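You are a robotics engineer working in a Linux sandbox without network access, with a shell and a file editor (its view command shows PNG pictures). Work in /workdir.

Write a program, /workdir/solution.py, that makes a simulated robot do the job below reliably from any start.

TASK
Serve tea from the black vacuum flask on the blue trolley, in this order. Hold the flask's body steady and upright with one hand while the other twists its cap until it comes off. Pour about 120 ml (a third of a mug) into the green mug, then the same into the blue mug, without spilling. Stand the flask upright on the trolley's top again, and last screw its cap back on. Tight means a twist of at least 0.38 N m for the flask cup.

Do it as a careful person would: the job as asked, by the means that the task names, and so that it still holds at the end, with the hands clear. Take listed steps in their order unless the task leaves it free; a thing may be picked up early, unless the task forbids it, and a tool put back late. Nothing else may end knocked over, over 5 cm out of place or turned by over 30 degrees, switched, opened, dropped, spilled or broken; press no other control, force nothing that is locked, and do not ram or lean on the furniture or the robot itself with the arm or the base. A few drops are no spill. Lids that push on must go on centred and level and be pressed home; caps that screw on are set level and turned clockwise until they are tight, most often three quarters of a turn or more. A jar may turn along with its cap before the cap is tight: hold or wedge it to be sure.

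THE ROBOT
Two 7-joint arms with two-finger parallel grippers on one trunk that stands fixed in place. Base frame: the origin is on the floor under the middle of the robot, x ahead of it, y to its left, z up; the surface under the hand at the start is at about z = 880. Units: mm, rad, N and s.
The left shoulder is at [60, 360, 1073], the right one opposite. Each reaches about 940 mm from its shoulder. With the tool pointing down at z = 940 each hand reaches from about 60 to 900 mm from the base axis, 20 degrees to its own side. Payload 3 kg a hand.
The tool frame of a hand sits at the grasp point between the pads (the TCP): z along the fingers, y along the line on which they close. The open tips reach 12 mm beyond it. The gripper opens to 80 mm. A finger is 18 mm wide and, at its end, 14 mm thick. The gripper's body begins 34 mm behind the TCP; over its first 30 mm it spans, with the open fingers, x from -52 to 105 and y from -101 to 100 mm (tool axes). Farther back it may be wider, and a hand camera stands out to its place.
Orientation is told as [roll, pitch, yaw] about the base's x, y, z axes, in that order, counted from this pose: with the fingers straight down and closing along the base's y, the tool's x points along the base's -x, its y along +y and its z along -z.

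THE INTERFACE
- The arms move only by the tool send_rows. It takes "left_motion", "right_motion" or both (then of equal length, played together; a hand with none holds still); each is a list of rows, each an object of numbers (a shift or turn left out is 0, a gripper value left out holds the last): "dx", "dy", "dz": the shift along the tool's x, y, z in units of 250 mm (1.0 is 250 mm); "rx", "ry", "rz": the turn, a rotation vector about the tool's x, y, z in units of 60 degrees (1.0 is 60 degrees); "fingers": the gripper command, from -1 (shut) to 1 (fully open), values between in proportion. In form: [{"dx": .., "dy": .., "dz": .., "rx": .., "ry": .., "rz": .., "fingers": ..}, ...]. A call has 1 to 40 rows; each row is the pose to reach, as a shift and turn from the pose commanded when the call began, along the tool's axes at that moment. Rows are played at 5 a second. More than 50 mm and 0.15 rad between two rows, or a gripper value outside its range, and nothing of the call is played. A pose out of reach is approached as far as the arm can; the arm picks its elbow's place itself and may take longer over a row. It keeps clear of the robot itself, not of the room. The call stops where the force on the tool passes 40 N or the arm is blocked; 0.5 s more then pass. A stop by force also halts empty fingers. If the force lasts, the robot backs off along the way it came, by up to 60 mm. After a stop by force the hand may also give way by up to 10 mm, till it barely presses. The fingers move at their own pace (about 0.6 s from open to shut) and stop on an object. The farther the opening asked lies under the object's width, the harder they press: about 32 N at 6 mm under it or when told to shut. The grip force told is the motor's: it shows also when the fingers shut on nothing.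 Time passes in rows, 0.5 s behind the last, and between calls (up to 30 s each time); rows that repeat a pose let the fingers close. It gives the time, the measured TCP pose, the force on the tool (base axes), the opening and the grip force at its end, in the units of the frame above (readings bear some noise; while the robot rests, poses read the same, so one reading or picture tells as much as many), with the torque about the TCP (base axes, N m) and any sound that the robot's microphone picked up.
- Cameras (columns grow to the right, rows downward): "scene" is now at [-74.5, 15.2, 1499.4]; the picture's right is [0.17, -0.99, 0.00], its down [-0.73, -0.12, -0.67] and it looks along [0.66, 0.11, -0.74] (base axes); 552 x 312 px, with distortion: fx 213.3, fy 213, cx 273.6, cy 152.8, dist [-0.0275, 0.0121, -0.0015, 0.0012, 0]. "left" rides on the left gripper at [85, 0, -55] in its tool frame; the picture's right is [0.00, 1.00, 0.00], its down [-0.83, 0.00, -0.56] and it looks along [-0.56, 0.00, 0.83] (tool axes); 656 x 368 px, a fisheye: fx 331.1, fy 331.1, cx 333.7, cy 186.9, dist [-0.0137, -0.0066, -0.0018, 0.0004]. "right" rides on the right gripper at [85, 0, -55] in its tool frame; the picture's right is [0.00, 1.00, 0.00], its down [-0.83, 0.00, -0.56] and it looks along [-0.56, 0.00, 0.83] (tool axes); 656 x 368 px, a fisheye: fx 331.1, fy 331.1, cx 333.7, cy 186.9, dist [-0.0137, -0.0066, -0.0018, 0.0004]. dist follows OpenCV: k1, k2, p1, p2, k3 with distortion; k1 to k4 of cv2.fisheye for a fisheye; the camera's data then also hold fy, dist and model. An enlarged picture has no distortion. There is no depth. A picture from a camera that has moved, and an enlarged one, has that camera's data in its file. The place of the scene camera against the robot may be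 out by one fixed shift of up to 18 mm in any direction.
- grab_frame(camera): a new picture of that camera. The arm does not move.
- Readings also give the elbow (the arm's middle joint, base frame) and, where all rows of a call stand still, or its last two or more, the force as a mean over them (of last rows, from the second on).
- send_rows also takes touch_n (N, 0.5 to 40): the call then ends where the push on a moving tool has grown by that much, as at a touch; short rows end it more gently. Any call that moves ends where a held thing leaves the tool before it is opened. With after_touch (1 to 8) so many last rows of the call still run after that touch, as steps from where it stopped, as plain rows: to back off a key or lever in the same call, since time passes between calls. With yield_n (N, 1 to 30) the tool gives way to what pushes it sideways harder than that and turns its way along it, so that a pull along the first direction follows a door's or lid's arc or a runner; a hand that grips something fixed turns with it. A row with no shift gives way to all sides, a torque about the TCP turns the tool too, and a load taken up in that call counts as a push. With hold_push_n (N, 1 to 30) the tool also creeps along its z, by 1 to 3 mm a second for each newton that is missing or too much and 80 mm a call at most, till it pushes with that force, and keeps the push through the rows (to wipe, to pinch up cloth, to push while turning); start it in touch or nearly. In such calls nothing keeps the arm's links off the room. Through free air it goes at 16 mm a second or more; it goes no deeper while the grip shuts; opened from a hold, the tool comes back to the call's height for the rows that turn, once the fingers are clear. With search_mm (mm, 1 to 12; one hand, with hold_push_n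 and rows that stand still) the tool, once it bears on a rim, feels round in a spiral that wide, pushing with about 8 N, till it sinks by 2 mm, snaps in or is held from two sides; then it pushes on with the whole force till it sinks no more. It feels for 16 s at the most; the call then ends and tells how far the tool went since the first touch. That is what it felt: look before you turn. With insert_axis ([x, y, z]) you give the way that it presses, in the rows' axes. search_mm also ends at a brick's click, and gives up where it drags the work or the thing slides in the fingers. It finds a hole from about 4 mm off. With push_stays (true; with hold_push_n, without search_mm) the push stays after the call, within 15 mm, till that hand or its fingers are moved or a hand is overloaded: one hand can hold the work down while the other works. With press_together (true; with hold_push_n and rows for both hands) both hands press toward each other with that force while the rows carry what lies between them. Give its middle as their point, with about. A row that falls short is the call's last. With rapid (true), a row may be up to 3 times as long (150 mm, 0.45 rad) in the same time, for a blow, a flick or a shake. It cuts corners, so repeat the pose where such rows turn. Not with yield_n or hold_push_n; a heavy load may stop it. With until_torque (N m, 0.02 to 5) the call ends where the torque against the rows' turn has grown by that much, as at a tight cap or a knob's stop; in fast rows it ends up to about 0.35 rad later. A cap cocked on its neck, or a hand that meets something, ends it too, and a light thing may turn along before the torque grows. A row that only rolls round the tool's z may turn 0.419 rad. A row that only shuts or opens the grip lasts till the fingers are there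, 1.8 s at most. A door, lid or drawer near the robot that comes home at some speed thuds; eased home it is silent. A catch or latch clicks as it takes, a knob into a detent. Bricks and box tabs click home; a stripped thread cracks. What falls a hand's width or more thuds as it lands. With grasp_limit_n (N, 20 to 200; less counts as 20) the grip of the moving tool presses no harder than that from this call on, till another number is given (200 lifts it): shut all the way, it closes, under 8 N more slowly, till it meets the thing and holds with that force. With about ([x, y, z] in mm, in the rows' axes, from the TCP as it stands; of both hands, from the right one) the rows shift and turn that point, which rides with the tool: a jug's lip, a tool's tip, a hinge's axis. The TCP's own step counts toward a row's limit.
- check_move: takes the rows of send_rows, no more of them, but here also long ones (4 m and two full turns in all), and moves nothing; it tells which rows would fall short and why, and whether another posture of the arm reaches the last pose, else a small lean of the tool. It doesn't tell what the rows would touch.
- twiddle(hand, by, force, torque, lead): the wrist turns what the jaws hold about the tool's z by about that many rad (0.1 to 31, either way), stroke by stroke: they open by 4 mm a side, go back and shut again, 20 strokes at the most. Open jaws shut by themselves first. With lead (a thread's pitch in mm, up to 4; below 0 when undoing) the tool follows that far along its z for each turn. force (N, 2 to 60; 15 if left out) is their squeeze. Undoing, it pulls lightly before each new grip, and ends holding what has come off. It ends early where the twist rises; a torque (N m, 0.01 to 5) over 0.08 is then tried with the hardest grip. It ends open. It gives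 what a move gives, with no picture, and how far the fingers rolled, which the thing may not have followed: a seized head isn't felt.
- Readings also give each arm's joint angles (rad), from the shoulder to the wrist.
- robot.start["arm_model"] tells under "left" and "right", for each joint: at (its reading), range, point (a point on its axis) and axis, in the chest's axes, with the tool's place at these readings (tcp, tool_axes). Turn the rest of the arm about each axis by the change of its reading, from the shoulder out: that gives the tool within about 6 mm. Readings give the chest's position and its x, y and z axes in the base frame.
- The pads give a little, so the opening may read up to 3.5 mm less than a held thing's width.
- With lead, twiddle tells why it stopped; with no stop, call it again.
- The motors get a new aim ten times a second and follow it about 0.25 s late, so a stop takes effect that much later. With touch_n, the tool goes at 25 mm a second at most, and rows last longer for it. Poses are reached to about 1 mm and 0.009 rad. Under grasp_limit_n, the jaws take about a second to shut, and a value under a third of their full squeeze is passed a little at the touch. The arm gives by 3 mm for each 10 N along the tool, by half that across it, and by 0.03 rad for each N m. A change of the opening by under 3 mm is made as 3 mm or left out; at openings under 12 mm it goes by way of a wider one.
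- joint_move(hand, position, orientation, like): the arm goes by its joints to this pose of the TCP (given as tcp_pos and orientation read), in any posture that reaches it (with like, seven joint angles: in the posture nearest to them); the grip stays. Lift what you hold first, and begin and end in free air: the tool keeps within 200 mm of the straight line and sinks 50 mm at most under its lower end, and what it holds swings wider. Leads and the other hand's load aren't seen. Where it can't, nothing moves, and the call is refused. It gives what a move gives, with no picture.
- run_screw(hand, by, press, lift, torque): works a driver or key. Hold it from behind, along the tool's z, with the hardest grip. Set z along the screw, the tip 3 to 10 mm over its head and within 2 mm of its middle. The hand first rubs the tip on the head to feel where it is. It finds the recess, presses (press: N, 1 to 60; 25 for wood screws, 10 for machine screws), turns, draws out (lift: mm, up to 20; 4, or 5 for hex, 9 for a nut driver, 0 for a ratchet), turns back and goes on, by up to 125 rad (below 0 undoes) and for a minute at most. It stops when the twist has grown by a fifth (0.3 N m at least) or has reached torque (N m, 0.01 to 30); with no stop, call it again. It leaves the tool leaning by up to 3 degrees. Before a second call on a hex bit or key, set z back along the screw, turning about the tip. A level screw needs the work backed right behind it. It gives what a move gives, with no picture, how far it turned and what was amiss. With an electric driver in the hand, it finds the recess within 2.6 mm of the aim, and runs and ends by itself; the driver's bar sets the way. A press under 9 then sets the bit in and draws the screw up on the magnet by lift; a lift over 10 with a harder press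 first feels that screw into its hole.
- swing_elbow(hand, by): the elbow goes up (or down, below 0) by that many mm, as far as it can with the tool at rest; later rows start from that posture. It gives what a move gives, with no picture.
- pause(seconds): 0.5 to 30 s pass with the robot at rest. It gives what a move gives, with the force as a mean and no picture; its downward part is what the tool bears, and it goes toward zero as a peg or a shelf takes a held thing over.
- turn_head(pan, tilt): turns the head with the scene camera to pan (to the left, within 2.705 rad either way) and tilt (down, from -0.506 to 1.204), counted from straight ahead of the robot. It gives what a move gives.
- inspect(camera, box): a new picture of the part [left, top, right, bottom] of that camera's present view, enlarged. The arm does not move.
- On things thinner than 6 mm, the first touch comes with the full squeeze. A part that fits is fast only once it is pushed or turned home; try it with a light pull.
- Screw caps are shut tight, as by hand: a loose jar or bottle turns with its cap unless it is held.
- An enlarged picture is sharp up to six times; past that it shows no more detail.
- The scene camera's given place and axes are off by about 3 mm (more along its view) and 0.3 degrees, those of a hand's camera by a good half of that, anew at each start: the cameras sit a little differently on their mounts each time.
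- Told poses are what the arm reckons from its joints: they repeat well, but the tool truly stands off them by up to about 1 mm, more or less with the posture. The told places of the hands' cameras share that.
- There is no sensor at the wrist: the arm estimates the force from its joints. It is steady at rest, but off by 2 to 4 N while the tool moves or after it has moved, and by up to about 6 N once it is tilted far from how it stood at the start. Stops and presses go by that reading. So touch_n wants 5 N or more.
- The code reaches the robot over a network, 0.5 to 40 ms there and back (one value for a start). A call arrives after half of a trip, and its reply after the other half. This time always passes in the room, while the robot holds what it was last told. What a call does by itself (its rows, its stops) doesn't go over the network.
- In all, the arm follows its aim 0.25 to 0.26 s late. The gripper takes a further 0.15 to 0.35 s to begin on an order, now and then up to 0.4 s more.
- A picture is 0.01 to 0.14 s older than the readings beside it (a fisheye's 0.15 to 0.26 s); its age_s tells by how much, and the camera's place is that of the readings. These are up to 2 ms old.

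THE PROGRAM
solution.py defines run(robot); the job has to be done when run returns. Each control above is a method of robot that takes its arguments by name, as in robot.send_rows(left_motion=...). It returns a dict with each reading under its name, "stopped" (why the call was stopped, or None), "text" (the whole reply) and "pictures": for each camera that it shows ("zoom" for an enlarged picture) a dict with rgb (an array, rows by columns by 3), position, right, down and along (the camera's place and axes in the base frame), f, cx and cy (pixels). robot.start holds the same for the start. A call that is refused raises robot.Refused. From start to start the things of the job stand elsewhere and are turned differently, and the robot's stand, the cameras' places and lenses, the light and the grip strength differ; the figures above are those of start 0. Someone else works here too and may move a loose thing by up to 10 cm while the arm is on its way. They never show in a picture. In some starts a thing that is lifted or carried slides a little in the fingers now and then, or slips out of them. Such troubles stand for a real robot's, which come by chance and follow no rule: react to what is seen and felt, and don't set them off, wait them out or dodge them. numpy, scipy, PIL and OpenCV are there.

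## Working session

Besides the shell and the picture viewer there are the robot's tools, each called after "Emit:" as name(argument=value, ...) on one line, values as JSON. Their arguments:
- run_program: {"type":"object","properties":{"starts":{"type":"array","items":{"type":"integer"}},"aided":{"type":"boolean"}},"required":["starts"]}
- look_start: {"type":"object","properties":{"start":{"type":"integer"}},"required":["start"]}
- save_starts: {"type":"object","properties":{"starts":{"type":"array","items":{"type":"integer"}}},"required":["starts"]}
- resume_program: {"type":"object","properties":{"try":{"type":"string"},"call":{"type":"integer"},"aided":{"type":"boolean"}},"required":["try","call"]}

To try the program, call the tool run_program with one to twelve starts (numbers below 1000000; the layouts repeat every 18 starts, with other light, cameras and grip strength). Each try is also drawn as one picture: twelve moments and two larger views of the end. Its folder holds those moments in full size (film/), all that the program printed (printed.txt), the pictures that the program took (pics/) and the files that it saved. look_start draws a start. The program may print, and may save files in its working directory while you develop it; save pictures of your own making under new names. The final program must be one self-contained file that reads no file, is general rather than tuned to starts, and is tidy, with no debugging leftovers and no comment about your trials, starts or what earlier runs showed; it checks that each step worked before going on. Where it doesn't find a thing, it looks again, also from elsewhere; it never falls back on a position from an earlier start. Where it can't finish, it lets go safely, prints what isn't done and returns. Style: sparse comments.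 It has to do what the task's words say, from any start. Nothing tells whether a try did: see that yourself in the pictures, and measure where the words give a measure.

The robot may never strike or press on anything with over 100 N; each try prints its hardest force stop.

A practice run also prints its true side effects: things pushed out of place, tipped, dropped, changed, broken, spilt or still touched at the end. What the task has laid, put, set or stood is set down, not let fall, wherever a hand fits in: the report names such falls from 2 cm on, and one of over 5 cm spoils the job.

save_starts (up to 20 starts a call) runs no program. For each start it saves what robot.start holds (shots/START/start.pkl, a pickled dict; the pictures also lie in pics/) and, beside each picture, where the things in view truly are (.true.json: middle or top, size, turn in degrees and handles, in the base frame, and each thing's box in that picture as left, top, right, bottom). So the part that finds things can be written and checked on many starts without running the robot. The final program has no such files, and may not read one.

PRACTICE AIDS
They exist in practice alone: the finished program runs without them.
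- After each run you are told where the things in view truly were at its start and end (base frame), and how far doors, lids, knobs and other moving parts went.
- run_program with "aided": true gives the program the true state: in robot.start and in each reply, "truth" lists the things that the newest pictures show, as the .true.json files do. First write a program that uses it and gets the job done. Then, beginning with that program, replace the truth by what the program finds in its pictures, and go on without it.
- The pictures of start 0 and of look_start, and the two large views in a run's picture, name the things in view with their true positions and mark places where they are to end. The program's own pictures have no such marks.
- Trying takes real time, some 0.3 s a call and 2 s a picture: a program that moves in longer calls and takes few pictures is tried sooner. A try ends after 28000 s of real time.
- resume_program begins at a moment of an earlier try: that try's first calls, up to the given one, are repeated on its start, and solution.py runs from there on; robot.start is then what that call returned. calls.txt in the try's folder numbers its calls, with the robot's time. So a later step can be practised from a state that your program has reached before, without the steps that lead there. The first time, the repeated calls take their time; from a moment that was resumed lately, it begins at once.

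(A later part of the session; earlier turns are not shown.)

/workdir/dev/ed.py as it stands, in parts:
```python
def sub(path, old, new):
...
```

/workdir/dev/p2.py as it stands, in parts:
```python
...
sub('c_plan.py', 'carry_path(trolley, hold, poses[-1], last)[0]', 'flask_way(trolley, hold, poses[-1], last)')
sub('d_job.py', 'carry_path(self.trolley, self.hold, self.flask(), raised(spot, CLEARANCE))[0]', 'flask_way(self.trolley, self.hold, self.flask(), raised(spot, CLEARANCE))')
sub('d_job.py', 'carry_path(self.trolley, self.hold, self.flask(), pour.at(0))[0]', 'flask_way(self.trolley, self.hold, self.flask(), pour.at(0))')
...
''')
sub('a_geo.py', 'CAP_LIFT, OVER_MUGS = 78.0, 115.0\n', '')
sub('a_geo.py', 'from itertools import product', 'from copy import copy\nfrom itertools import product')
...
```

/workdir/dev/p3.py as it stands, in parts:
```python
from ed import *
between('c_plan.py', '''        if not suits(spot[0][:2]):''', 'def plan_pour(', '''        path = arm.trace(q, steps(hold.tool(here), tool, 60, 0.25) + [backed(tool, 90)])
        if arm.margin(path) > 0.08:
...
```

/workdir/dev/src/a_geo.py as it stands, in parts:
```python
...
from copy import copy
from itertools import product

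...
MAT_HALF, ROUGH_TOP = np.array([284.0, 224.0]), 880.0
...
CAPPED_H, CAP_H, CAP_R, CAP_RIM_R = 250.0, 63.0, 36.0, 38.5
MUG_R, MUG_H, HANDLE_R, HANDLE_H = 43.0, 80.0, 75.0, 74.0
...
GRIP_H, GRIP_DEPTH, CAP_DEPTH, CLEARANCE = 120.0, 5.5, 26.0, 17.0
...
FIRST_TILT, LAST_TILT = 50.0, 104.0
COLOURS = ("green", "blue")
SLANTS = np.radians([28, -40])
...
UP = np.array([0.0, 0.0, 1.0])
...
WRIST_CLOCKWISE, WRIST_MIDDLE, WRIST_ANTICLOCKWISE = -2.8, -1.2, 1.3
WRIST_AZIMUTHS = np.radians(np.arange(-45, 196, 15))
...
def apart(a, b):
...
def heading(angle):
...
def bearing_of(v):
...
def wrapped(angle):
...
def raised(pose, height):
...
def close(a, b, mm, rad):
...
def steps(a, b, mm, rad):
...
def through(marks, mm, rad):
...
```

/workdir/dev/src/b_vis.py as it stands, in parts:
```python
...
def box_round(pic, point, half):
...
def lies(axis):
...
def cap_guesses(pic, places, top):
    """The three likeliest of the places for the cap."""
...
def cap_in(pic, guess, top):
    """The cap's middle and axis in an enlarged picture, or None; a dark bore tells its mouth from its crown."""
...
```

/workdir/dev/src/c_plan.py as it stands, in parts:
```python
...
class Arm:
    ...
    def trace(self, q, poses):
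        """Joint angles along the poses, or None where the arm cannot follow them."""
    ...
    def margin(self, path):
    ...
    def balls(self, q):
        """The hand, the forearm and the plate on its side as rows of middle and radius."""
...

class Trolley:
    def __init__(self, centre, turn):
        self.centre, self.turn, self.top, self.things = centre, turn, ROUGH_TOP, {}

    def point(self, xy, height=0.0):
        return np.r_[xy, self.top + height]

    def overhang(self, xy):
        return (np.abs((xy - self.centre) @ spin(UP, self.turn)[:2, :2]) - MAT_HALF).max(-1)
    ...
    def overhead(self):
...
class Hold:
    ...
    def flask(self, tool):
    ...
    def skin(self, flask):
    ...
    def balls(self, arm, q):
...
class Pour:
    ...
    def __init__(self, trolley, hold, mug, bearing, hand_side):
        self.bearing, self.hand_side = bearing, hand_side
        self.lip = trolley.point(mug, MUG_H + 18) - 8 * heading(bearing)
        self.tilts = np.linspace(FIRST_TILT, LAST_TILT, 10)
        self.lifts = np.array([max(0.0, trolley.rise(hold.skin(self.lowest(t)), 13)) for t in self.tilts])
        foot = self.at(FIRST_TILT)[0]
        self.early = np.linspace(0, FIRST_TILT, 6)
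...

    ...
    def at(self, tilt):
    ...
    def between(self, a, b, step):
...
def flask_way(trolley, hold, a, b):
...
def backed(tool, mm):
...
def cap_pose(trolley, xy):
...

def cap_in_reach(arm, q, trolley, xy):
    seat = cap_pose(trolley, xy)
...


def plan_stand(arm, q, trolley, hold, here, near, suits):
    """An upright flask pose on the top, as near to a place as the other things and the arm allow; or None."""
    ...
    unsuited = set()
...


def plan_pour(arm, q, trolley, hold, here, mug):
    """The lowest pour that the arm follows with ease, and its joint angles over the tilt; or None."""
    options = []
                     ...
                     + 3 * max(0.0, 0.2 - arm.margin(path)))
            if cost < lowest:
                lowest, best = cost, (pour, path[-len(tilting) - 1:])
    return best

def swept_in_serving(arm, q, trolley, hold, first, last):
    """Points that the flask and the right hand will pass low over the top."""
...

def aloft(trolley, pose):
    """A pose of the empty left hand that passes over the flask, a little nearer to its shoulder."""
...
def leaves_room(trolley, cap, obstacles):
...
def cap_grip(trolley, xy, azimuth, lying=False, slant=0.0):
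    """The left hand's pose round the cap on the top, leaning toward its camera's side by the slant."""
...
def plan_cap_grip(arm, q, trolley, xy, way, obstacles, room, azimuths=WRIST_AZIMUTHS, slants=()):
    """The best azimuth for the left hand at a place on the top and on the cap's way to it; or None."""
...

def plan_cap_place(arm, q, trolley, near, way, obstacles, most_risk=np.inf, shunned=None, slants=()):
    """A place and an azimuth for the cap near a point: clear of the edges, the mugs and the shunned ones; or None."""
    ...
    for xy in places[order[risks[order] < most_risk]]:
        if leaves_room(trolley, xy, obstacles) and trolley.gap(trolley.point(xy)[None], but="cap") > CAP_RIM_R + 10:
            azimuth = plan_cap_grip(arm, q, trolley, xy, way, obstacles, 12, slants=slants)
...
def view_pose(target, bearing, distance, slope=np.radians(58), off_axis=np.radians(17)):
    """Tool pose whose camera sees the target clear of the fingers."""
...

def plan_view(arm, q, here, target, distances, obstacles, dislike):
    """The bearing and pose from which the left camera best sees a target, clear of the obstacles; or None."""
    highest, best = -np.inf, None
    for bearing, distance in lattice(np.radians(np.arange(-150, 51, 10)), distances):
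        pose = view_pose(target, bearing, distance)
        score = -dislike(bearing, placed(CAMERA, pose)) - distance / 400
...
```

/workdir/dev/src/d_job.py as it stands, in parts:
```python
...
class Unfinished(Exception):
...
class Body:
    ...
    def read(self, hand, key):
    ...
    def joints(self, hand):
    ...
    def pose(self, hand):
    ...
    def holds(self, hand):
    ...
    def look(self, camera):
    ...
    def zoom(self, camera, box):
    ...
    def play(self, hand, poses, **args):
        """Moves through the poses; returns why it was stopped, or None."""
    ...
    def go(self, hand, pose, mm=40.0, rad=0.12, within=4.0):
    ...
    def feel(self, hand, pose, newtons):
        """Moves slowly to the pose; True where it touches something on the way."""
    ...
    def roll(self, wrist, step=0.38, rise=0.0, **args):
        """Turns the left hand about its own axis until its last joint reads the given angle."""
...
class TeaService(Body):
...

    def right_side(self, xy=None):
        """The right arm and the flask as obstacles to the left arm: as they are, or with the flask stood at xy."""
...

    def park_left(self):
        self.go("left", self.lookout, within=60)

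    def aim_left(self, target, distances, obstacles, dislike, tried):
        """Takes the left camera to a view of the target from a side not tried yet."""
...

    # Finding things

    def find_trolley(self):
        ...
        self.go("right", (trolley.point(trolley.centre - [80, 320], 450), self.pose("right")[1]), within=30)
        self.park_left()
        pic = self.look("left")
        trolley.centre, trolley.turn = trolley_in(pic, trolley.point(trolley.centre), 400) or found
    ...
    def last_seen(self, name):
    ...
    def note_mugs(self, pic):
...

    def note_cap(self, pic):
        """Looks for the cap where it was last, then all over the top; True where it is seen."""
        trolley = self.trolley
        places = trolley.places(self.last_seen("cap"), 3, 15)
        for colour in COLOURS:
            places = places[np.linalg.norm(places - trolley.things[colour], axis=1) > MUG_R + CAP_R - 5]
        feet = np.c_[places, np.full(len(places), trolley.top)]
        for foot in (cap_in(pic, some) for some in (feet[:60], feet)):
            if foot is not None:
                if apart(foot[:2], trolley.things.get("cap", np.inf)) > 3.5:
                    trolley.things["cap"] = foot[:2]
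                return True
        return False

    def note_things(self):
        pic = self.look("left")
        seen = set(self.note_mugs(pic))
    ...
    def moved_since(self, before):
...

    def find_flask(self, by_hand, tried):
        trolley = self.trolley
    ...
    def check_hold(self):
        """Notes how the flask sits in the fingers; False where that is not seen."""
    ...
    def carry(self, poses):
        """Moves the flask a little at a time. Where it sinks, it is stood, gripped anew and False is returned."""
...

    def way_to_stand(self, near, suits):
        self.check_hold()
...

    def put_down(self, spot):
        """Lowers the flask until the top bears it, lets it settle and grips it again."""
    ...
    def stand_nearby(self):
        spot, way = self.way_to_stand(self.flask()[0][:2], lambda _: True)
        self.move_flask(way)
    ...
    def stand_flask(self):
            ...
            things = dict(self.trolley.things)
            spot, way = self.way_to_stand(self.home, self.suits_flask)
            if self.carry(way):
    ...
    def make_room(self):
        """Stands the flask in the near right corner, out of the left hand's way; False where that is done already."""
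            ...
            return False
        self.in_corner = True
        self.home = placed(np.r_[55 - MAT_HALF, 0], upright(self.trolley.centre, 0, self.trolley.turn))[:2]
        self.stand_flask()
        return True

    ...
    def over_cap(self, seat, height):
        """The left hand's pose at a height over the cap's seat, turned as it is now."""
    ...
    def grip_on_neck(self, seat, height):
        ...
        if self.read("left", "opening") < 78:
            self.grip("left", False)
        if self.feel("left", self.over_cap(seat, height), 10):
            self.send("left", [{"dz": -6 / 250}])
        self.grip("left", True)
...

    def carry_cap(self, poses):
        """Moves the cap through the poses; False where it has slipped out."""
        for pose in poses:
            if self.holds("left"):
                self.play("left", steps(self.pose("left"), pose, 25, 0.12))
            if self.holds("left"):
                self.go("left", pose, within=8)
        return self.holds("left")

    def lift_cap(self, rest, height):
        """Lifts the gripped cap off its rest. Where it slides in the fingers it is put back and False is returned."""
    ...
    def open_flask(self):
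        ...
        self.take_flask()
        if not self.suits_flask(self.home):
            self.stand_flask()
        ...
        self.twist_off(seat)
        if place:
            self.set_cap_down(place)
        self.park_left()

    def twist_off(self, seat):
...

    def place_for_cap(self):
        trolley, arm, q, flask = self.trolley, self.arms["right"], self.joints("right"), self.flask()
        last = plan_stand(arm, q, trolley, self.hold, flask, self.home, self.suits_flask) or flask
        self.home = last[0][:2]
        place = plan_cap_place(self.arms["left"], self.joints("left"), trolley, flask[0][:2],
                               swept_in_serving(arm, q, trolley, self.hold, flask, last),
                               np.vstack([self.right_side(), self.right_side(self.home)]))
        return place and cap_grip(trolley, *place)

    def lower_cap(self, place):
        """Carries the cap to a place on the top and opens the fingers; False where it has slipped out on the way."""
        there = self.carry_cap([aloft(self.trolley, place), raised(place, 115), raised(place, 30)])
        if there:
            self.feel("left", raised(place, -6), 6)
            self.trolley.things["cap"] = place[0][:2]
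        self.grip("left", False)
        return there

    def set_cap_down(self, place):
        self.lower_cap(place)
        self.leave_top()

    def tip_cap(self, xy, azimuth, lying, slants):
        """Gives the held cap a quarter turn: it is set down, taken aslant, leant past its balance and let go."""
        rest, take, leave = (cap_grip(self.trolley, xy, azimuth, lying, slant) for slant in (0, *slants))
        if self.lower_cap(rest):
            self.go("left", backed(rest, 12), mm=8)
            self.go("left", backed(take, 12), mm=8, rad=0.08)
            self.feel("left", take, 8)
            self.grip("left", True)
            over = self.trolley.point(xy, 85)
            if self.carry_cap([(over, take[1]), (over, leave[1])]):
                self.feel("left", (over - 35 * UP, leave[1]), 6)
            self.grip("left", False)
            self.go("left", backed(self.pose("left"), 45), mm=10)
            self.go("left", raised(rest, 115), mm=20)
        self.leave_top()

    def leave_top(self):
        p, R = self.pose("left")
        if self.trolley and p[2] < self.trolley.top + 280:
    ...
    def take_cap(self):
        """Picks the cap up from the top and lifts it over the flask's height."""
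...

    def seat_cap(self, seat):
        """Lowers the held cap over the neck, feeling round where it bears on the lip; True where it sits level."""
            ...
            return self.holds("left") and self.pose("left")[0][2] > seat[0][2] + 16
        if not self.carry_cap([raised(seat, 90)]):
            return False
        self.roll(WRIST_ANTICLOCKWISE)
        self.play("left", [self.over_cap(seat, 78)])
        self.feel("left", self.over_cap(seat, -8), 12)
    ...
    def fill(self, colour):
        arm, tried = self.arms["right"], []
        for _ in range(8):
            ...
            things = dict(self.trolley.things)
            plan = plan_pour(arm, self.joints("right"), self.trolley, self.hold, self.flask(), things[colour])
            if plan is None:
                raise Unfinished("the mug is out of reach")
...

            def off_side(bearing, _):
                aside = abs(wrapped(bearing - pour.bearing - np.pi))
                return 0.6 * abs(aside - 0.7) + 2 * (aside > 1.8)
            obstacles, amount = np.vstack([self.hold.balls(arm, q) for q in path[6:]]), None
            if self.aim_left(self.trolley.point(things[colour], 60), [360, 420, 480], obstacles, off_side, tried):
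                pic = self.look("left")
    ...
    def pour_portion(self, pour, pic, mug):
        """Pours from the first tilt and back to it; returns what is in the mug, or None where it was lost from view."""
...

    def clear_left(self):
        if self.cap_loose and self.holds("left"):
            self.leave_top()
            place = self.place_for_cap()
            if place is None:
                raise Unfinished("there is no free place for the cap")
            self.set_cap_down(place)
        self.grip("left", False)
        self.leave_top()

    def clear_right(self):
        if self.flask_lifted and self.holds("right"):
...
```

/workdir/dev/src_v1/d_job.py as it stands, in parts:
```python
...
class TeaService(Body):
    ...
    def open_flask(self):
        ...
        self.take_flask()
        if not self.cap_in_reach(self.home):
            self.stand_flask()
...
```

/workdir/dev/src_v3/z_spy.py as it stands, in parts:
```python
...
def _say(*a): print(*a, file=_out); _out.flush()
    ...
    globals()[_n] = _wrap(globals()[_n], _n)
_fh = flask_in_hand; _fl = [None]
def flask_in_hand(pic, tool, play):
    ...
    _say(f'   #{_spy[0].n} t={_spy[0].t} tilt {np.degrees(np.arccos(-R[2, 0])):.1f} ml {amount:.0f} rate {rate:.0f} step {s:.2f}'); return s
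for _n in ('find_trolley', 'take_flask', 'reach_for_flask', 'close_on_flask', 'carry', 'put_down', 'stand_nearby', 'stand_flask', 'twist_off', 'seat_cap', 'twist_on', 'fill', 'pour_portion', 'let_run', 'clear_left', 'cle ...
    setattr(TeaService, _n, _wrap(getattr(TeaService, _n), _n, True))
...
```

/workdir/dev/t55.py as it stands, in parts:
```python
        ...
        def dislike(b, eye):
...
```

View /tmp/lay.png

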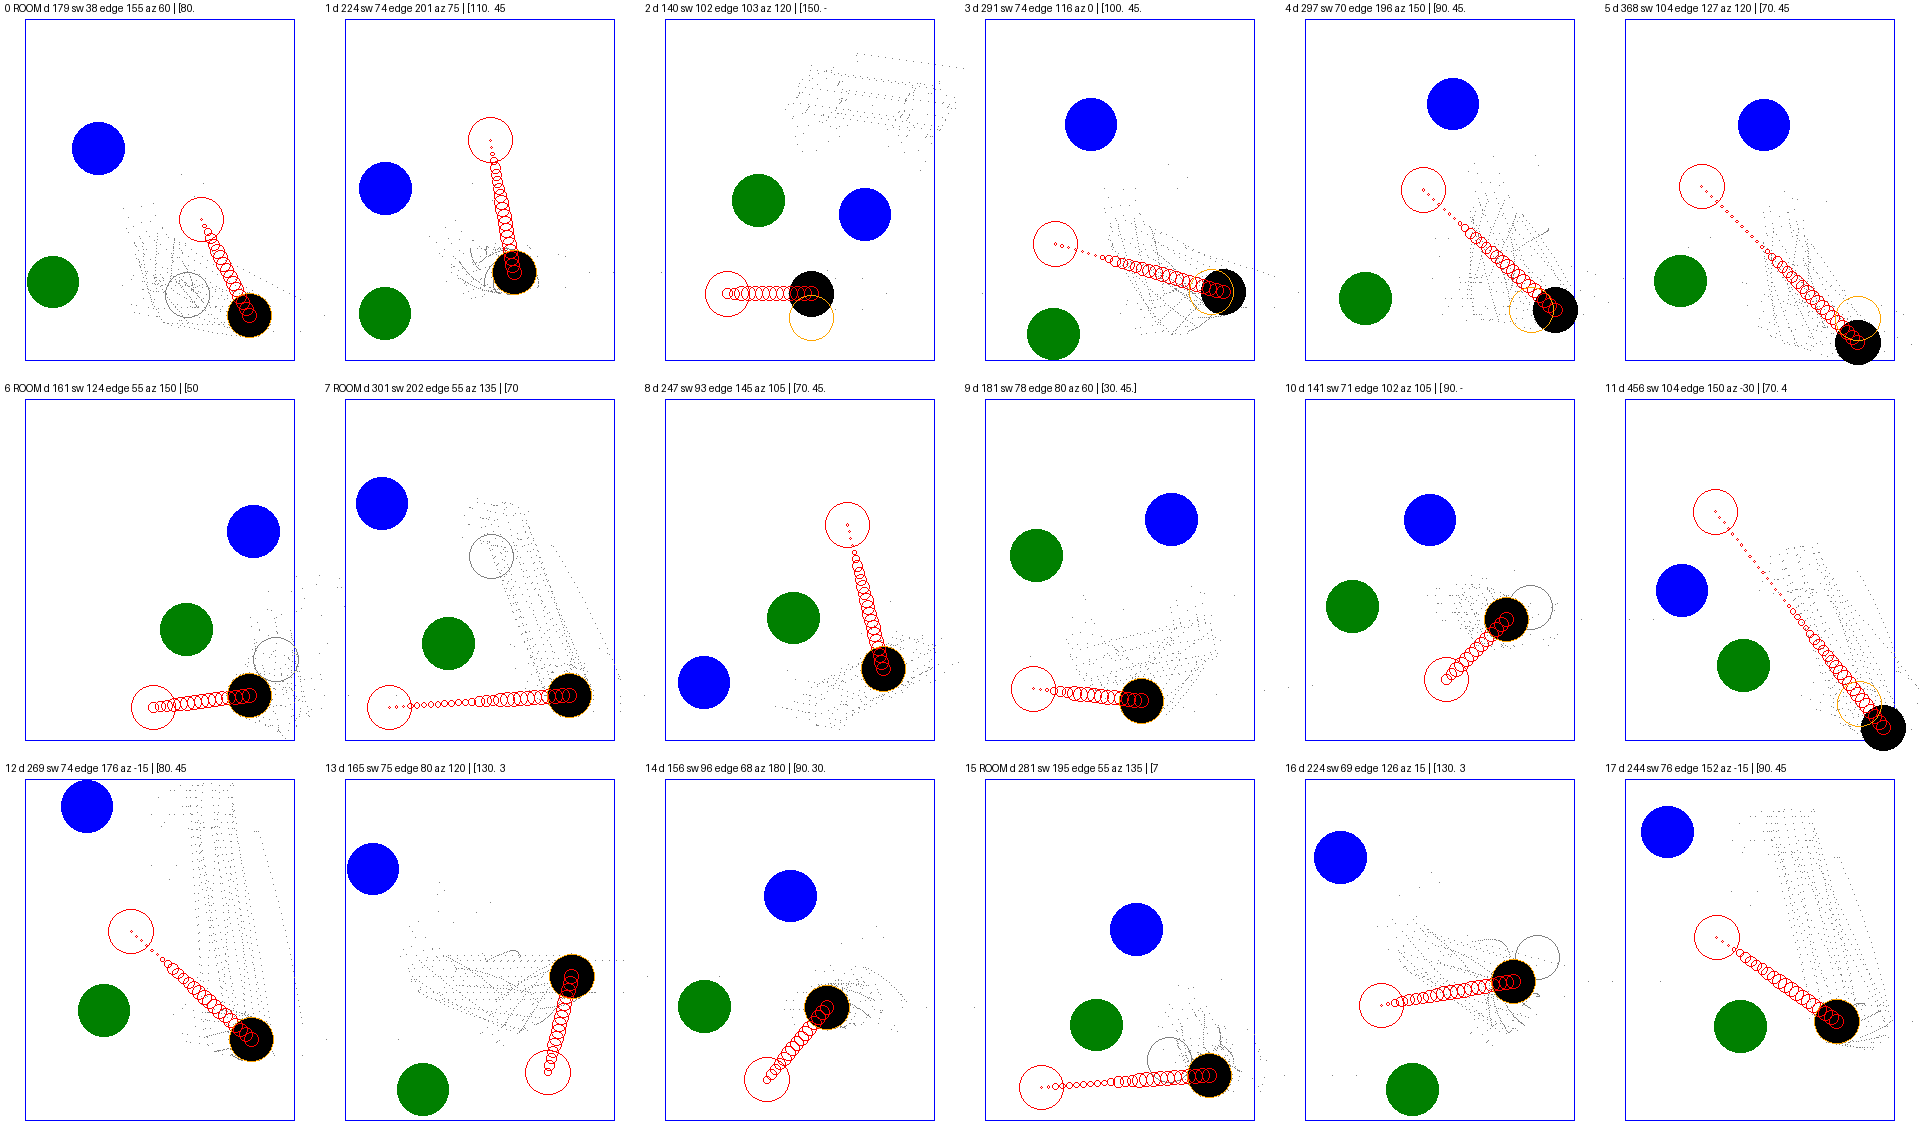

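```bash
cd /workdir/dev && cat > p4.py <<'E'
from ed import *
between('c_plan.py', 'def plan_cap_place(', '        if leaves_room(trolley, xy, obstacles) and', '''def plan_cap_place(arm, q, trolley, near, way, obstacles, shunned=None, slants=()):
    """A place and an azimuth for the cap near a point: clear of the edges, the mugs and the shunned ones; or None."""
    places = trolley.places(near, 20, 50)
    distances = np.linalg.norm(places - near, axis=1)
    line = np.linspace(near + (places - near) * 130 / np.maximum(distances, 130)[:, None], places, 10)
    off_mugs = KDTree([trolley.things[colour] for colour in COLOURS]).query(line)[0].min(0)
    costs = distances / 2 + 2 * np.maximum(0, 120 + trolley.overhang(line).max(0)) + 4 * np.maximum(0, 120 - off_mugs)
    if shunned is not None:
        costs += 8 * np.maximum(0, 70 - KDTree(shunned[:, :2]).query(places)[0])
    order = np.argsort(costs)
    for xy in places[order[off_mugs[order] > 70]]:
''')
sub('c_plan.py', 'def plan_pour(arm, q, trolley, hold, here, mug):\n    """The lowest pour that the arm follows with ease, and its joint angles over the tilt; or None."""',
 'def plan_pour(arm, q, trolley, hold, here, mug, in_view):\n    """The lowest pour that the arm follows with ease and that can be watched, and its joint angles; or None."""')
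sub('c_plan.py', '''            if cost < lowest:
                lowest, best = cost, (pour, path[-len(tilting) - 1:])''', '''            path = path[-len(tilting) - 1:]
            if cost < lowest and in_view(pour, path):
                lowest, best = cost, (pour, path)''')
between('c_plan.py', 'def swept_in_serving(', 'def aloft(', '''def swept_in_serving(arm, q, trolley, hold, stand, in_view):
    """Points that the flask and the right hand will pass low over the top."""
    poses = [stand]
    for colour in COLOURS:
        plan = plan_pour(arm, q, trolley, hold, poses[-1], trolley.things[colour], in_view)
        if plan:
            pour, q = plan[0], plan[1][0]
            poses += flask_way(trolley, hold, poses[-1], pour.at(0)) + pour.between(LAST_TILT, 0, 8)
    poses += flask_way(trolley, hold, poses[-1], stand)
    points = np.vstack([hold.skin(f) for f in poses])
    return points[points[:, 2] < trolley.top + CAP_H + CLEARANCE]


''')
sub('c_plan.py', '''        self.bearing, self.hand_side = bearing, hand_side
''', '''        self.mug, self.bearing, self.hand_side = mug, bearing, hand_side
''')
sub('c_plan.py', 'self.centre, self.turn, self.top, self.things = centre, turn, ROUGH_TOP, {}', 'self.centre, self.turn, self.top = centre, turn, ROUGH_TOP\n        self.things, self.cap_axis = {}, UP')
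sub('c_plan.py', '''class Trolley:''', '''def sight_gap(eye, points, balls):
    """How far the lines from the eye to the points pass from the balls."""
    rays = points - eye
    along = np.clip((balls[:, :3] - eye) @ rays.T / (rays * rays).sum(1), 0, 1)
    return (np.linalg.norm(eye + along[..., None] * rays - balls[:, None, :3], axis=2) - balls[:, 3:]).min(0)


class Trolley:''')

between('d_job.py', '    def right_side(self', '    def park_left(', '''    def right_side(self):
        """The right arm and the flask as obstacles to the left arm."""
        return self.hold.balls(self.arms["right"], self.joints("right"))

    def planner(self, hand):
        return self.arms[hand], self.joints(hand), self.trolley

    def cap_way_from(self, start):
        return partial(cap_way, self.trolley, self.flask()[0][:2], start)

    def cap_in_reach(self, xy, _=None):
        seat, arm = cap_pose(self.trolley, xy), self.arms["left"]
        return arm.margin(arm.trace(self.joints("left"), [raised(seat, 100), raised(seat, 50), seat])) > 0.3

    def suits_flask(self, xy, obstacles):
        """Whether the left hand can work the cap, and fetch it, with the flask stood at a place."""
        cap, way = self.trolley.things.get("cap"), partial(cap_way, self.trolley, xy, None)
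        return self.cap_in_reach(xy) and (cap is None or leaves_room(self.trolley, cap, obstacles)
                                          and plan_cap_grip(*self.planner("left"), cap, way, obstacles, 4) is not None)

''')
between('c_plan.py', 'def cap_in_reach(', 'def plan_stand(', '')
between('d_job.py', '    def aim_left(', '    # Finding things', '''    def left_view(self, xy, distances, obstacles, dislike, tried):
        """A view of a place on the top for the left camera, if possible from a side not tried yet; or None."""
        def cost(bearing, eye):
            return dislike(bearing, eye) + 3 * sum(abs(bearing - b) < 0.5 for b in tried)
        return plan_view(*self.planner("left"), self.pose("left"), xy, distances, obstacles, cost)

    def look_from(self, view, tried):
        if view:
            tried.append(view[0])
            self.play("left", steps(self.pose("left"), view[1], 40, 0.12))
        return self.look("left")

    def look_round(self, xy, tried):
        """A picture of a place on the top, past the right arm."""
        target, obstacles = self.trolley.point(xy, 60)[None], self.right_side()

        def hidden(_, eye):
            return max(0.0, 45 - sight_gap(eye, target, obstacles)[0]) / 20
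        return self.look_from(self.left_view(xy, [450, 510], obstacles, hidden, tried), tried)

    def view_of_pour(self, pour, path, tried=()):
        def off_side(bearing, _):
            aside = abs(wrapped(bearing - pour.bearing - np.pi))
            return 0.6 * abs(aside - 0.7) + 2 * (aside > 1.8)
        obstacles = np.vstack([self.hold.balls(self.arms["right"], q) for q in path[6:]])
        return self.left_view(pour.mug, [360, 420, 480], obstacles, off_side, tried)

''')
sub('c_plan.py', '''def plan_view(arm, q, here, target, distances, obstacles, dislike):
    """The bearing and pose from which the left camera best sees a target, clear of the obstacles; or None."""
    highest, best = -np.inf, None
''', '''def plan_view(arm, q, trolley, here, xy, distances, obstacles, dislike):
    """The bearing and pose from which the left camera best sees a place, clear of the obstacles; or None."""
    highest, best, obstacles = -np.inf, None, np.vstack([obstacles, trolley.overhead()])
''')
sub('c_plan.py', 'pose = view_pose(target, bearing, distance)', 'pose = view_pose(trolley.point(xy, 60), bearing, distance)')
between('d_job.py', '    def note_cap(self, pic):', '    def note_things(', '''    def note_cap(self, pic):
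        """Looks closely at the likeliest places for the cap; True where it is seen."""
        trolley = self.trolley
        places = trolley.places(trolley.centre, 5, 10)
        for colour in COLOURS:
            places = places[np.linalg.norm(places - trolley.things[colour], axis=1) > MUG_R + CAP_R - 10]
        middles = np.c_[places, np.full(len(places), trolley.top + CAP_R)]
        places = places[sight_gap(pic["position"], middles, self.right_side()) > -10]
        for guess in cap_guesses(pic, places, trolley.top):
            seen = cap_in(self.zoom("left", box_round(pic, guess, 90)), guess, trolley.top)
            if seen:
                trolley.things["cap"], trolley.cap_axis = seen[0][:2], seen[1]
                return True
        return False

''')
sub('d_job.py', '''    def find_flask(self, by_hand''', '''    def find_cap(self):
        """Looks for the cap from the lookout, then from elsewhere; True where it is seen."""
        self.park_left()
        seen, tried = "cap" in self.note_things(), []
        for near in (self.last_seen("cap"), self.trolley.centre) * 2:
            if not seen:
                seen = self.note_cap(self.look_round(near, tried))
                self.park_left()
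        return seen

    def find_flask(self, by_hand''')
between('d_job.py', '    def way_to_stand(', '    def put_down(', '''    def way_to_stand(self, near, *tests):
        """A place for the flask that passes the first of the tests that any place passes, and the way there."""
        self.check_hold()
        for suits in tests:
            spot = plan_stand(*self.planner("right"), self.hold, self.flask(), near, suits)
            if spot:
                return spot, flask_way(self.trolley, self.hold, self.flask(), raised(spot, CLEARANCE))
        raise Unfinished("there is no free place for the flask")

''')
sub('d_job.py', 'lambda _: True)', 'lambda *_: True)')
sub('d_job.py', 'self.way_to_stand(self.home, self.suits_flask)', 'self.way_to_stand(self.home, self.suits_flask, self.cap_in_reach)')
between('d_job.py', '    def carry_cap(', '    def lift_cap(', '''    def carry_cap(self, way):
        """Moves the cap along a way; False where it has slipped out."""
        self.play("left", through([self.pose("left"), *way], 20, 0.12))
        if self.holds("left") and not close(self.pose("left"), way[-1], 10, 0.1):
            raise Unfinished("the left hand was held up")
        return self.holds("left")

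''')
sub('d_job.py', 'if not self.suits_flask(self.home):', 'if not self.cap_in_reach(self.home):')
sub('d_job.py', '''        if place:
            self.set_cap_down(place)
        self.park_left()
''', '''        if place and self.holds("left"):
            self.lower_cap(place, None)
        if not self.holds("left"):
            self.leave_top()
            self.find_cap()
        self.park_left()
''')
between('d_job.py', '    def place_for_cap(', '    def seat_cap(', '''    def place_for_cap(self):
        swept = swept_in_serving(*self.planner("right"), self.hold, self.flask(), self.view_of_pour)
        place = plan_cap_place(*self.planner("left"), self.flask()[0][:2], self.cap_way_from(None),
                               self.right_side(), swept)
        return place and cap_grip(self.trolley, *place)

    def lower_cap(self, place, start):
        """Carries the cap to a place on the top and opens the fingers; False where it has slipped out on the way."""
        there = self.carry_cap(self.cap_way_from(start)(place))
        if there:
            self.feel("left", raised(place, -6), 6)
            self.trolley.things["cap"] = place[0][:2]
        self.grip("left", False)
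        return there

    def leave_top(self):
        """Opens the left hand and lifts it over the flask's height."""
        if self.read("left", "opening") < 78:
            self.grip("left", False)
        p, R = self.pose("left")
        if self.trolley and p[2] < self.trolley.top + 280:
            self.go("left", (np.r_[p[:2], max(p[2] + 45, self.trolley.top + 150)], R), mm=12, within=40)
            self.go("left", aloft(self.trolley, (p, R)), within=40)

    def pick_cap(self, azimuth):
        """Looks at the cap from above and grips it; returns the grip, or None where the cap is not as it was seen."""
        trolley = self.trolley
        xy, axis = trolley.things["cap"], trolley.cap_axis
        grip = cap_grip(trolley, xy, azimuth, lies(axis))
        self.go("left", aloft(trolley, grip))
        self.go("left", raised(grip, 115), mm=30)
        if (not self.note_cap(self.look("left")) or apart(trolley.things["cap"], xy) > 12
                or (axis @ trolley.cap_axis) < (0.95 if not lies(axis) else -1) or abs(axis @ trolley.cap_axis) < 0.95):
            return None
        if lies(axis):
            azimuth = bearing_of(trolley.cap_axis * (trolley.cap_axis @ heading(azimuth)))
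        grip = cap_grip(trolley, trolley.things["cap"], azimuth, lies(axis))
        self.go("left", raised(grip, 48), mm=20, within=1.5)
        if self.feel("left", grip, 10):
            return None
        self.grip("left", True)
        return grip if self.lift_cap(grip, CLEARANCE) else None

    def tip_cap(self, start, xy, azimuth):
        """Gives the held cap a quarter turn: it is set down, taken aslant, leant past its balance and let go."""
        axis = self.trolley.cap_axis
        slants = SLANTS if axis @ start[1][:, 0] > 0 else SLANTS[::-1]
        rest, take, leave = (cap_grip(self.trolley, xy, azimuth, lies(axis), slant) for slant in (0, *slants))
        if self.lower_cap(rest, start):
            self.go("left", backed(rest, 12), mm=8)
            self.go("left", backed(take, 12), mm=8, rad=0.08)
            self.feel("left", take, 8)
            self.grip("left", True)
            over = self.trolley.point(xy, 85)
            if self.carry_cap([(over, take[1]), (over, leave[1])]):
                self.feel("left", (over - 35 * UP, leave[1]), 6)
            self.grip("left", False)
            self.go("left", backed(self.pose("left"), 45), mm=10)
            self.go("left", raised(rest, 115), mm=20)

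    def plan_fetch(self):
        """The azimuth at which to grip the cap and, where it has fallen over, a place to tip it at; or None."""
        xy, axis, obstacles = self.trolley.things["cap"], self.trolley.cap_axis, self.right_side()
        azimuths = wrapped(bearing_of(axis) + np.array([0, np.pi])) if lies(axis) else WRIST_AZIMUTHS
        way = self.cap_way_from(None) if axis[2] > 0.5 else lambda _: []
        azimuth = plan_cap_grip(*self.planner("left"), xy, way, obstacles, 0, azimuths)
        if azimuth is None or axis[2] > 0.5:
            return None if azimuth is None else (azimuth, None)
        way = self.cap_way_from(cap_grip(self.trolley, xy, azimuth, lies(axis)))
        place = plan_cap_place(*self.planner("left"), xy, way, obstacles, slants=SLANTS)
        return place and (azimuth, place)

    def fetch_cap(self):
        """Brings the cap from the top to over the flask's neck; one that has fallen over is first set right."""
        for _ in range(10):
            self.leave_top()
            plan = self.find_cap() and self.plan_fetch()
            if not plan and not self.make_room():
                break
            grip = plan and self.pick_cap(plan[0])
            if grip and plan[1]:
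                self.tip_cap(grip, *plan[1])
            elif grip and self.carry_cap(self.cap_way_from(None)(grip)[::-1]):
                return
        raise Unfinished("the cap was not found or could not be gripped")

''')
sub('d_job.py', '''        if not self.carry_cap([raised(seat, 90)]):
            return False
        self.roll(WRIST_ANTICLOCKWISE)
''', '''        if not self.carry_cap([self.over_cap(seat, 80)]):
            return False
        self.roll(WRIST_ANTICLOCKWISE)
''')
sub('d_job.py', '''                self.grip("left", False)
                self.take_cap()
''', '''                self.fetch_cap()
''')
sub('d_job.py', '''            plan = plan_pour(arm, self.joints("right"), self.trolley, self.hold, self.flask(), things[colour])
''', '''            plan = plan_pour(*self.planner("right"), self.hold, self.flask(), things[colour], self.view_of_pour)
''')
sub('d_job.py', 'arm, tried = self.arms["right"], []', 'tried = []')
between('d_job.py', '''
            def off_side(bearing, _):
                aside = abs(wrapped(bearing - pour.bearing - np.pi))
                return 0.6 * abs(aside - 0.7) + 2 * (aside > 1.8)
            obstacles, amount''', '            self.park_left()\n            self.carry(pour.between(FIRST_TILT, 0', '''            pic, amount = self.look_from(self.view_of_pour(pour, path, tried), tried), None
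            if colour in self.note_mugs(pic) and not self.moved_since(things):
                amount = self.pour_portion(pour, pic, self.trolley.things[colour])
''')
between('d_job.py', '    def clear_left(self):', '    def clear_right(', '''    def clear_left(self):
        if self.cap_loose and self.holds("left"):
            place = self.place_for_cap()
            if place is None:
                raise Unfinished("there is no free place for the cap")
            self.go("left", (np.r_[self.pose("left")[0][:2], self.trolley.top + 305], self.pose("left")[1]), mm=15)
            self.lower_cap(place, None)
        self.leave_top()

''')
sub('a_geo.py', 'from itertools import product', 'from functools import partial\nfrom itertools import product')
sub('z_spy.py', "'set_cap_down', 'take_cap',", "'lower_cap', 'fetch_cap', 'find_cap', 'pick_cap', 'tip_cap', 'plan_fetch', 'make_room',")
E
python3 p4.py; ./build.sh dev; sed -n '/# The cap/,/def twist(/p' src/d_job.py
```

```text
1643 solution.py
    # The cap

    def over_cap(self, seat, height):
        """The left hand's pose at a height over the cap's seat, turned as it is now."""
        return seat[0] + height * UP, down_axes(bearing_of(self.pose("left")[1][:, 0]))

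    def grip_on_neck(self, seat, height):
        """Opens the fingers, brings them round the cap on the neck and shuts them; True where the cap is there."""
        if self.read("left", "opening") < 78:
            self.grip("left", False)
        if self.feel("left", self.over_cap(seat, height), 10):
            self.send("left", [{"dz": -6 / 250}])
        self.grip("left", True)
        return self.holds("left")

    def carry_cap(self, way):
        """Moves the cap along a way; False where it has slipped out."""
        self.play("left", through([self.pose("left"), *way], 20, 0.12))
        if self.holds("left") and not close(self.pose("left"), way[-1], 10, 0.1):
            raise Unfinished("the left hand was held up")
        return self.holds("left")

    def lift_cap(self, rest, height):
        """Lifts the gripped cap off its rest. Where it slides in the fingers it is put back and False is returned."""
        self.play("left", steps(self.pose("left"), self.over_cap(rest, height), 8, 0.05))
        low = cap_hangs_low(self.look("left"), self.pose("left"))
        if low and self.holds("left"):
            self.feel("left", self.over_cap(rest, 0), 6)
        return self.holds("left") and not low

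    def open_flask(self):
        self.find_trolley()
        self.find_things()
        self.take_flask()
        if not self.cap_in_reach(self.home):
            self.stand_flask()
        place = self.place_for_cap() or self.make_room() and self.place_for_cap()
        seat = cap_pose(self.trolley, self.flask()[0][:2])
        self.go("left", raised(seat, 80))
        self.go("left", raised(seat, 48), within=1.5)
        if self.feel("left", seat, 10):
            raise Unfinished("the fingers do not pass the cap")
        self.twist_off(seat)
        if place and self.holds("left"):
            self.lower_cap(place, None)
        if not self.holds("left"):
            self.leave_top()
            self.find_cap()
        self.park_left()

    def twist_off(self, seat):
        """Unscrews the cap, with open fingers round it to begin with, and lifts it clear of the neck."""
        for stroke in range(8):
            self.roll(WRIST_CLOCKWISE)
            if not self.grip_on_neck(seat, 3 if stroke else 0):
                raise Unfinished("the cap is not between the fingers")
            self.roll(WRIST_CLOCKWISE + 0.3, step=0.05)
            self.roll(WRIST_ANTICLOCKWISE, step=0.3, rise=2.4, until_torque=0.5)
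            if not self.holds("right"):
                raise Unfinished("the flask has left the hand")
            before = self.pose("left")[0][2]
            self.send("left", [{"dz": -2.5 / 250}, {"dz": -5 / 250}])
            if self.pose("left")[0][2] - before > 3:
                return self.lift_off_neck(seat)
            self.send("left", [{"dz": 5 / 250}])
            self.grip("left", False)
        raise Unfinished("the cap does not come off")

    def lift_off_neck(self, seat):
        """Lifts the loose cap; where it slips it is taken again, unless it has fallen off the flask."""
        self.cap_loose = True
        for _ in range(4):
            if self.lift_cap(seat, 80):
                break
            if not self.grip_on_neck(seat, 4):
                self.grip("left", False)
                self.go("left", self.over_cap(seat, 80), mm=15)
                break
        else:
            self.cap_loose = False
            raise Unfinished("the cap keeps slipping")
        self.roll(WRIST_MIDDLE)

    def place_for_cap(self):
        swept = swept_in_serving(*self.planner("right"), self.hold, self.flask(), self.view_of_pour)
        place = plan_cap_place(*self.planner("left"), self.flask()[0][:2], self.cap_way_from(None),
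                               self.right_side(), swept)
        return place and cap_grip(self.trolley, *place)

    def lower_cap(self, place, start):
        """Carries the cap to a place on the top and opens the fingers; False where it has slipped out on the way."""
        there = self.carry_cap(self.cap_way_from(start)(place))
        if there:
            self.feel("left", raised(place, -6), 6)
            self.trolley.things["cap"] = place[0][:2]
        self.grip("left", False)
        return there

    def leave_top(self):
        """Opens the left hand and lifts it over the flask's height."""
        if self.read("left", "opening") < 78:
            self.grip("left", False)
        p, R = self.pose("left")
        if self.trolley and p[2] < self.trolley.top + 280:
            self.go("left", (np.r_[p[:2], max(p[2] + 45, self.trolley.top + 150)], R), mm=12, within=40)
            self.go("left", aloft(self.trolley, (p, R)), within=40)

    def pick_cap(self, azimuth):
        """Looks at the cap from above and grips it; returns the grip, or None where the cap is not as it was seen."""
        trolley = self.trolley
        xy, axis = trolley.things["cap"], trolley.cap_axis
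        grip = cap_grip(trolley, xy, azimuth, lies(axis))
        self.go("left", aloft(trolley, grip))
        self.go("left", raised(grip, 115), mm=30)
        if (not self.note_cap(self.look("left")) or apart(trolley.things["cap"], xy) > 12
                or (axis @ trolley.cap_axis) < (0.95 if not lies(axis) else -1) or abs(axis @ trolley.cap_axis) < 0.95):
            return None
        if lies(axis):
            azimuth = bearing_of(trolley.cap_axis * (trolley.cap_axis @ heading(azimuth)))
        grip = cap_grip(trolley, trolley.things["cap"], azimuth, lies(axis))
        self.go("left", raised(grip, 48), mm=20, within=1.5)
        if self.feel("left", grip, 10):
            return None
        self.grip("left", True)
        return grip if self.lift_cap(grip, CLEARANCE) else None

    def tip_cap(self, start, xy, azimuth):
        """Gives the held cap a quarter turn: it is set down, taken aslant, leant past its balance and let go."""
        axis = self.trolley.cap_axis
        slants = SLANTS if axis @ start[1][:, 0] > 0 else SLANTS[::-1]
        rest, take, leave = (cap_grip(self.trolley, xy, azimuth, lies(axis), slant) for slant in (0, *slants))
        if self.lower_cap(rest, start):
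            self.go("left", backed(rest, 12), mm=8)
            self.go("left", backed(take, 12), mm=8, rad=0.08)
            self.feel("left", take, 8)
            self.grip("left", True)
            over = self.trolley.point(xy, 85)
            if self.carry_cap([(over, take[1]), (over, leave[1])]):
                self.feel("left", (over - 35 * UP, leave[1]), 6)
            self.grip("left", False)
            self.go("left", backed(self.pose("left"), 45), mm=10)
            self.go("left", raised(rest, 115), mm=20)

    def plan_fetch(self):
        """The azimuth at which to grip the cap and, where it has fallen over, a place to tip it at; or None."""
        xy, axis, obstacles = self.trolley.things["cap"], self.trolley.cap_axis, self.right_side()
        azimuths = wrapped(bearing_of(axis) + np.array([0, np.pi])) if lies(axis) else WRIST_AZIMUTHS
        way = self.cap_way_from(None) if axis[2] > 0.5 else lambda _: []
        azimuth = plan_cap_grip(*self.planner("left"), xy, way, obstacles, 0, azimuths)
        if azimuth is None or axis[2] > 0.5:
            return None if azimuth is None else (azimuth, None)
        way = self.cap_way_from(cap_grip(self.trolley, xy, azimuth, lies(axis)))
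        place = plan_cap_place(*self.planner("left"), xy, way, obstacles, slants=SLANTS)
        return place and (azimuth, place)

    def fetch_cap(self):
        """Brings the cap from the top to over the flask's neck; one that has fallen over is first set right."""
        for _ in range(10):
            self.leave_top()
            plan = self.find_cap() and self.plan_fetch()
            if not plan and not self.make_room():
                break
            grip = plan and self.pick_cap(plan[0])
            if grip and plan[1]:
                self.tip_cap(grip, *plan[1])
            elif grip and self.carry_cap(self.cap_way_from(None)(grip)[::-1]):
                return
        raise Unfinished("the cap was not found or could not be gripped")

    def seat_cap(self, seat):
        """Lowers the held cap over the neck, feeling round where it bears on the lip; True where it sits level."""
        def on_lip():
            return self.holds("left") and self.pose("left")[0][2] > seat[0][2] + 16
        if not self.carry_cap([self.over_cap(seat, 80)]):
            return False
        self.roll(WRIST_ANTICLOCKWISE)
        self.play("left", [self.over_cap(seat, 78)])
        self.feel("left", self.over_cap(seat, -8), 12)
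        if on_lip():
            self.send("left", [{}] * 5, hold_push_n=8, search_mm=7)
        if not on_lip() and self.grip_on_neck(seat, 4) and not on_lip():
            return True
        self.lift_off_neck(seat)
        return False

    def twist(self):
```

```bash
cd /workdir/dev && cat > p5.py <<'E'
from ed import *
between('d_job.py', '    def pick_cap(', '    def seat_cap(', '''    def azimuth_for_cap(self):
        xy, axis = self.trolley.things["cap"], self.trolley.cap_axis
        azimuths = wrapped(bearing_of(axis) + np.array([0, np.pi])) if lies(axis) else WRIST_AZIMUTHS
        way = self.cap_way_from(None) if axis[2] > 0.5 else lambda _: []
        return plan_cap_grip(*self.planner("left"), xy, way, self.right_side(), 0, azimuths)

    def pick_cap(self, azimuth, must_see):
        """Looks at the cap from close above and grips it; returns the grip, or None where it is not as it was."""
        trolley = self.trolley
        xy, axis = trolley.things["cap"], trolley.cap_axis
        grip = cap_grip(trolley, xy, azimuth)
        self.go("left", aloft(trolley, grip))
        self.go("left", raised(grip, 115), mm=30)
        if not self.cap_seen_at(self.look("left"), trolley.point(xy, CAP_R)) and must_see:
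            return None
        if apart(trolley.things["cap"], xy) > 12 or abs(axis @ trolley.cap_axis) < 0.95:
            return None
        if lies(axis):
            azimuth = bearing_of(trolley.cap_axis * (trolley.cap_axis @ heading(azimuth)))
        grip = cap_grip(trolley, trolley.things["cap"], azimuth, lies(axis))
        self.go("left", raised(grip, 48), mm=20, within=1.5)
        if self.feel("left", grip, 10):
            return None
        self.grip("left", True)
        return grip if self.holds("left") else None

    def tip_cap(self, grip):
        """Gives the fallen cap a quarter turn: at a free place it is taken aslant, leant over and let go."""
        trolley, axis = self.trolley, self.trolley.cap_axis
        place = plan_cap_place(*self.planner("left"), grip[0][:2], self.cap_way_from(grip), self.right_side(),
                               slants=SLANTS)
        if place is None:
            return False
        slants = SLANTS if axis @ grip[1][:, 0] > 0 else SLANTS[::-1]
        rest, take, leave = (cap_grip(trolley, *place, lies(axis), slant) for slant in (0, *slants))
        if self.lower_cap(rest, grip):
            self.go("left", backed(rest, 12), mm=8)
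            self.go("left", backed(take, 12), mm=8, rad=0.08)
            self.feel("left", take, 8)
            self.grip("left", True)
            over = trolley.point(place[0], 85)
            if self.carry_cap([(over, take[1]), (over, leave[1])]):
                self.feel("left", (over - 35 * UP, leave[1]), 6)
            self.grip("left", False)
            self.go("left", backed(self.pose("left"), 45), mm=10)
            self.go("left", raised(rest, 115), mm=20)
        return True

    def fetch_cap(self):
        """Brings the cap from the top to over the flask's neck; one that has fallen over is first set right."""
        for attempt in range(10):
            azimuth = self.azimuth_for_cap() if self.find_cap() else None
            grip = azimuth is not None and self.pick_cap(azimuth, attempt < 2)
            if grip and self.trolley.cap_axis[2] > 0.5:
                if self.carry_cap(self.cap_way_from(None)(grip)[::-1]):
                    return
            elif (azimuth is None or grip and not self.tip_cap(grip)) and not self.make_room():
                break
        raise Unfinished("the cap was not found or could not be gripped")

''')
sub('d_job.py', '''        for guess in cap_guesses(pic, places, trolley.top):
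            seen = cap_in(self.zoom("left", box_round(pic, guess, 90)), guess, trolley.top)
            if seen:
                trolley.things["cap"], trolley.cap_axis = seen[0][:2], seen[1]
                return True
        return False
''', '''        return any(self.cap_seen_at(pic, guess) for guess in cap_guesses(pic, places, trolley.top))
''')
sub('d_job.py', '''    def note_cap(self, pic):''', '''    def cap_seen_at(self, pic, guess):
        seen = cap_in(self.zoom("left", box_round(pic, guess, 90)), guess, self.trolley.top)
        if seen:
            self.trolley.things["cap"], self.trolley.cap_axis = seen[0][:2], seen[1]
        return seen is not None

    def note_cap(self, pic):''')
sub('d_job.py', '''from elsewhere; True where it is seen."""
        self.park_left()''', '''from elsewhere; True where it is seen."""
        self.leave_top()
        self.park_left()''')
sub('d_job.py', '''        self.in_corner = True
''', '''        self.in_corner = True
        self.leave_top()
        self.park_left()
''')
sub('d_job.py', '''        if not self.holds("left"):
            self.leave_top()
            self.find_cap()
        self.park_left()
''', '''        if self.holds("left"):
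            self.park_left()
        else:
            self.find_cap()
''')
sub('z_spy.py', "'plan_fetch',", "'azimuth_for_cap',")
sub('z_spy.py', "_fh = flask_in_hand", """_ci = cap_in; _fc = fit_cap; _fits = []
def fit_cap(*a):
    r = _fc(*a); _fits.append(r[0]); return r
def cap_in(pic, guess, top):
    g = _fits[-1:]; _fits.clear(); r = _ci(pic, guess, top); _say('      guess', guess, np.array(g), 'scores', np.array(_fits[1::2])); _fits.clear(); return r
_fh = flask_in_hand""")
E
python3 p5.py; ./build.sh dev; sed -n '/def stand_flask/,/# The cap/p;/def fill/,/def aim_lip/p' src/d_job.py
```

```text
1650 solution.py
    def stand_flask(self):
        """Stands the flask near its old place, where the left hand can work the cap."""
        for _ in range(6):
            self.find_things()
            things = dict(self.trolley.things)
            spot, way = self.way_to_stand(self.home, self.suits_flask, self.cap_in_reach)
            if self.carry(way):
                self.note_things()
                if not self.moved_since(things):
                    return self.put_down(spot)
        raise Unfinished("the flask could not be carried to a free place")

    def make_room(self):
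        """Stands the flask in the near right corner, out of the left hand's way; False where that is done already."""
        if self.in_corner:
            return False
        self.in_corner = True
        self.leave_top()
        self.park_left()
        self.home = placed(np.r_[55 - MAT_HALF, 0], upright(self.trolley.centre, 0, self.trolley.turn))[:2]
        self.stand_flask()
        return True

    # The cap
    def fill(self, colour):
        tried = []
        for _ in range(8):
            if colour not in self.find_things():
                raise Unfinished("the mug is not in sight")
            self.check_hold()
            if self.hold.depth > GRIP_DEPTH + 2.5:
                self.stand_nearby()
            things = dict(self.trolley.things)
            plan = plan_pour(*self.planner("right"), self.hold, self.flask(), things[colour], self.view_of_pour)
            if plan is None:
                raise Unfinished("the mug is out of reach")
            pour, path = plan
            if not self.carry(flask_way(self.trolley, self.hold, self.flask(), pour.at(0))):
                continue
            self.note_things()
            if self.moved_since(things) or not self.carry(pour.between(0, FIRST_TILT, 3.6)):
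                continue
            pic, amount = self.look_from(self.view_of_pour(pour, path, tried), tried), None
            if colour in self.note_mugs(pic) and not self.moved_since(things):
                amount = self.pour_portion(pour, pic, self.trolley.things[colour])
            self.park_left()
            self.carry(pour.between(FIRST_TILT, 0, 3.6))
            if amount is not None:
                print(f"The {colour} mug: {amount:.0f} ml")
                if abs(amount - PORTION) > 25:
                    raise Unfinished("the amount is not right")
                return
        raise Unfinished("the flask could not be brought over the mug")

    def aim_lip(self, pour, rim, pic):
```

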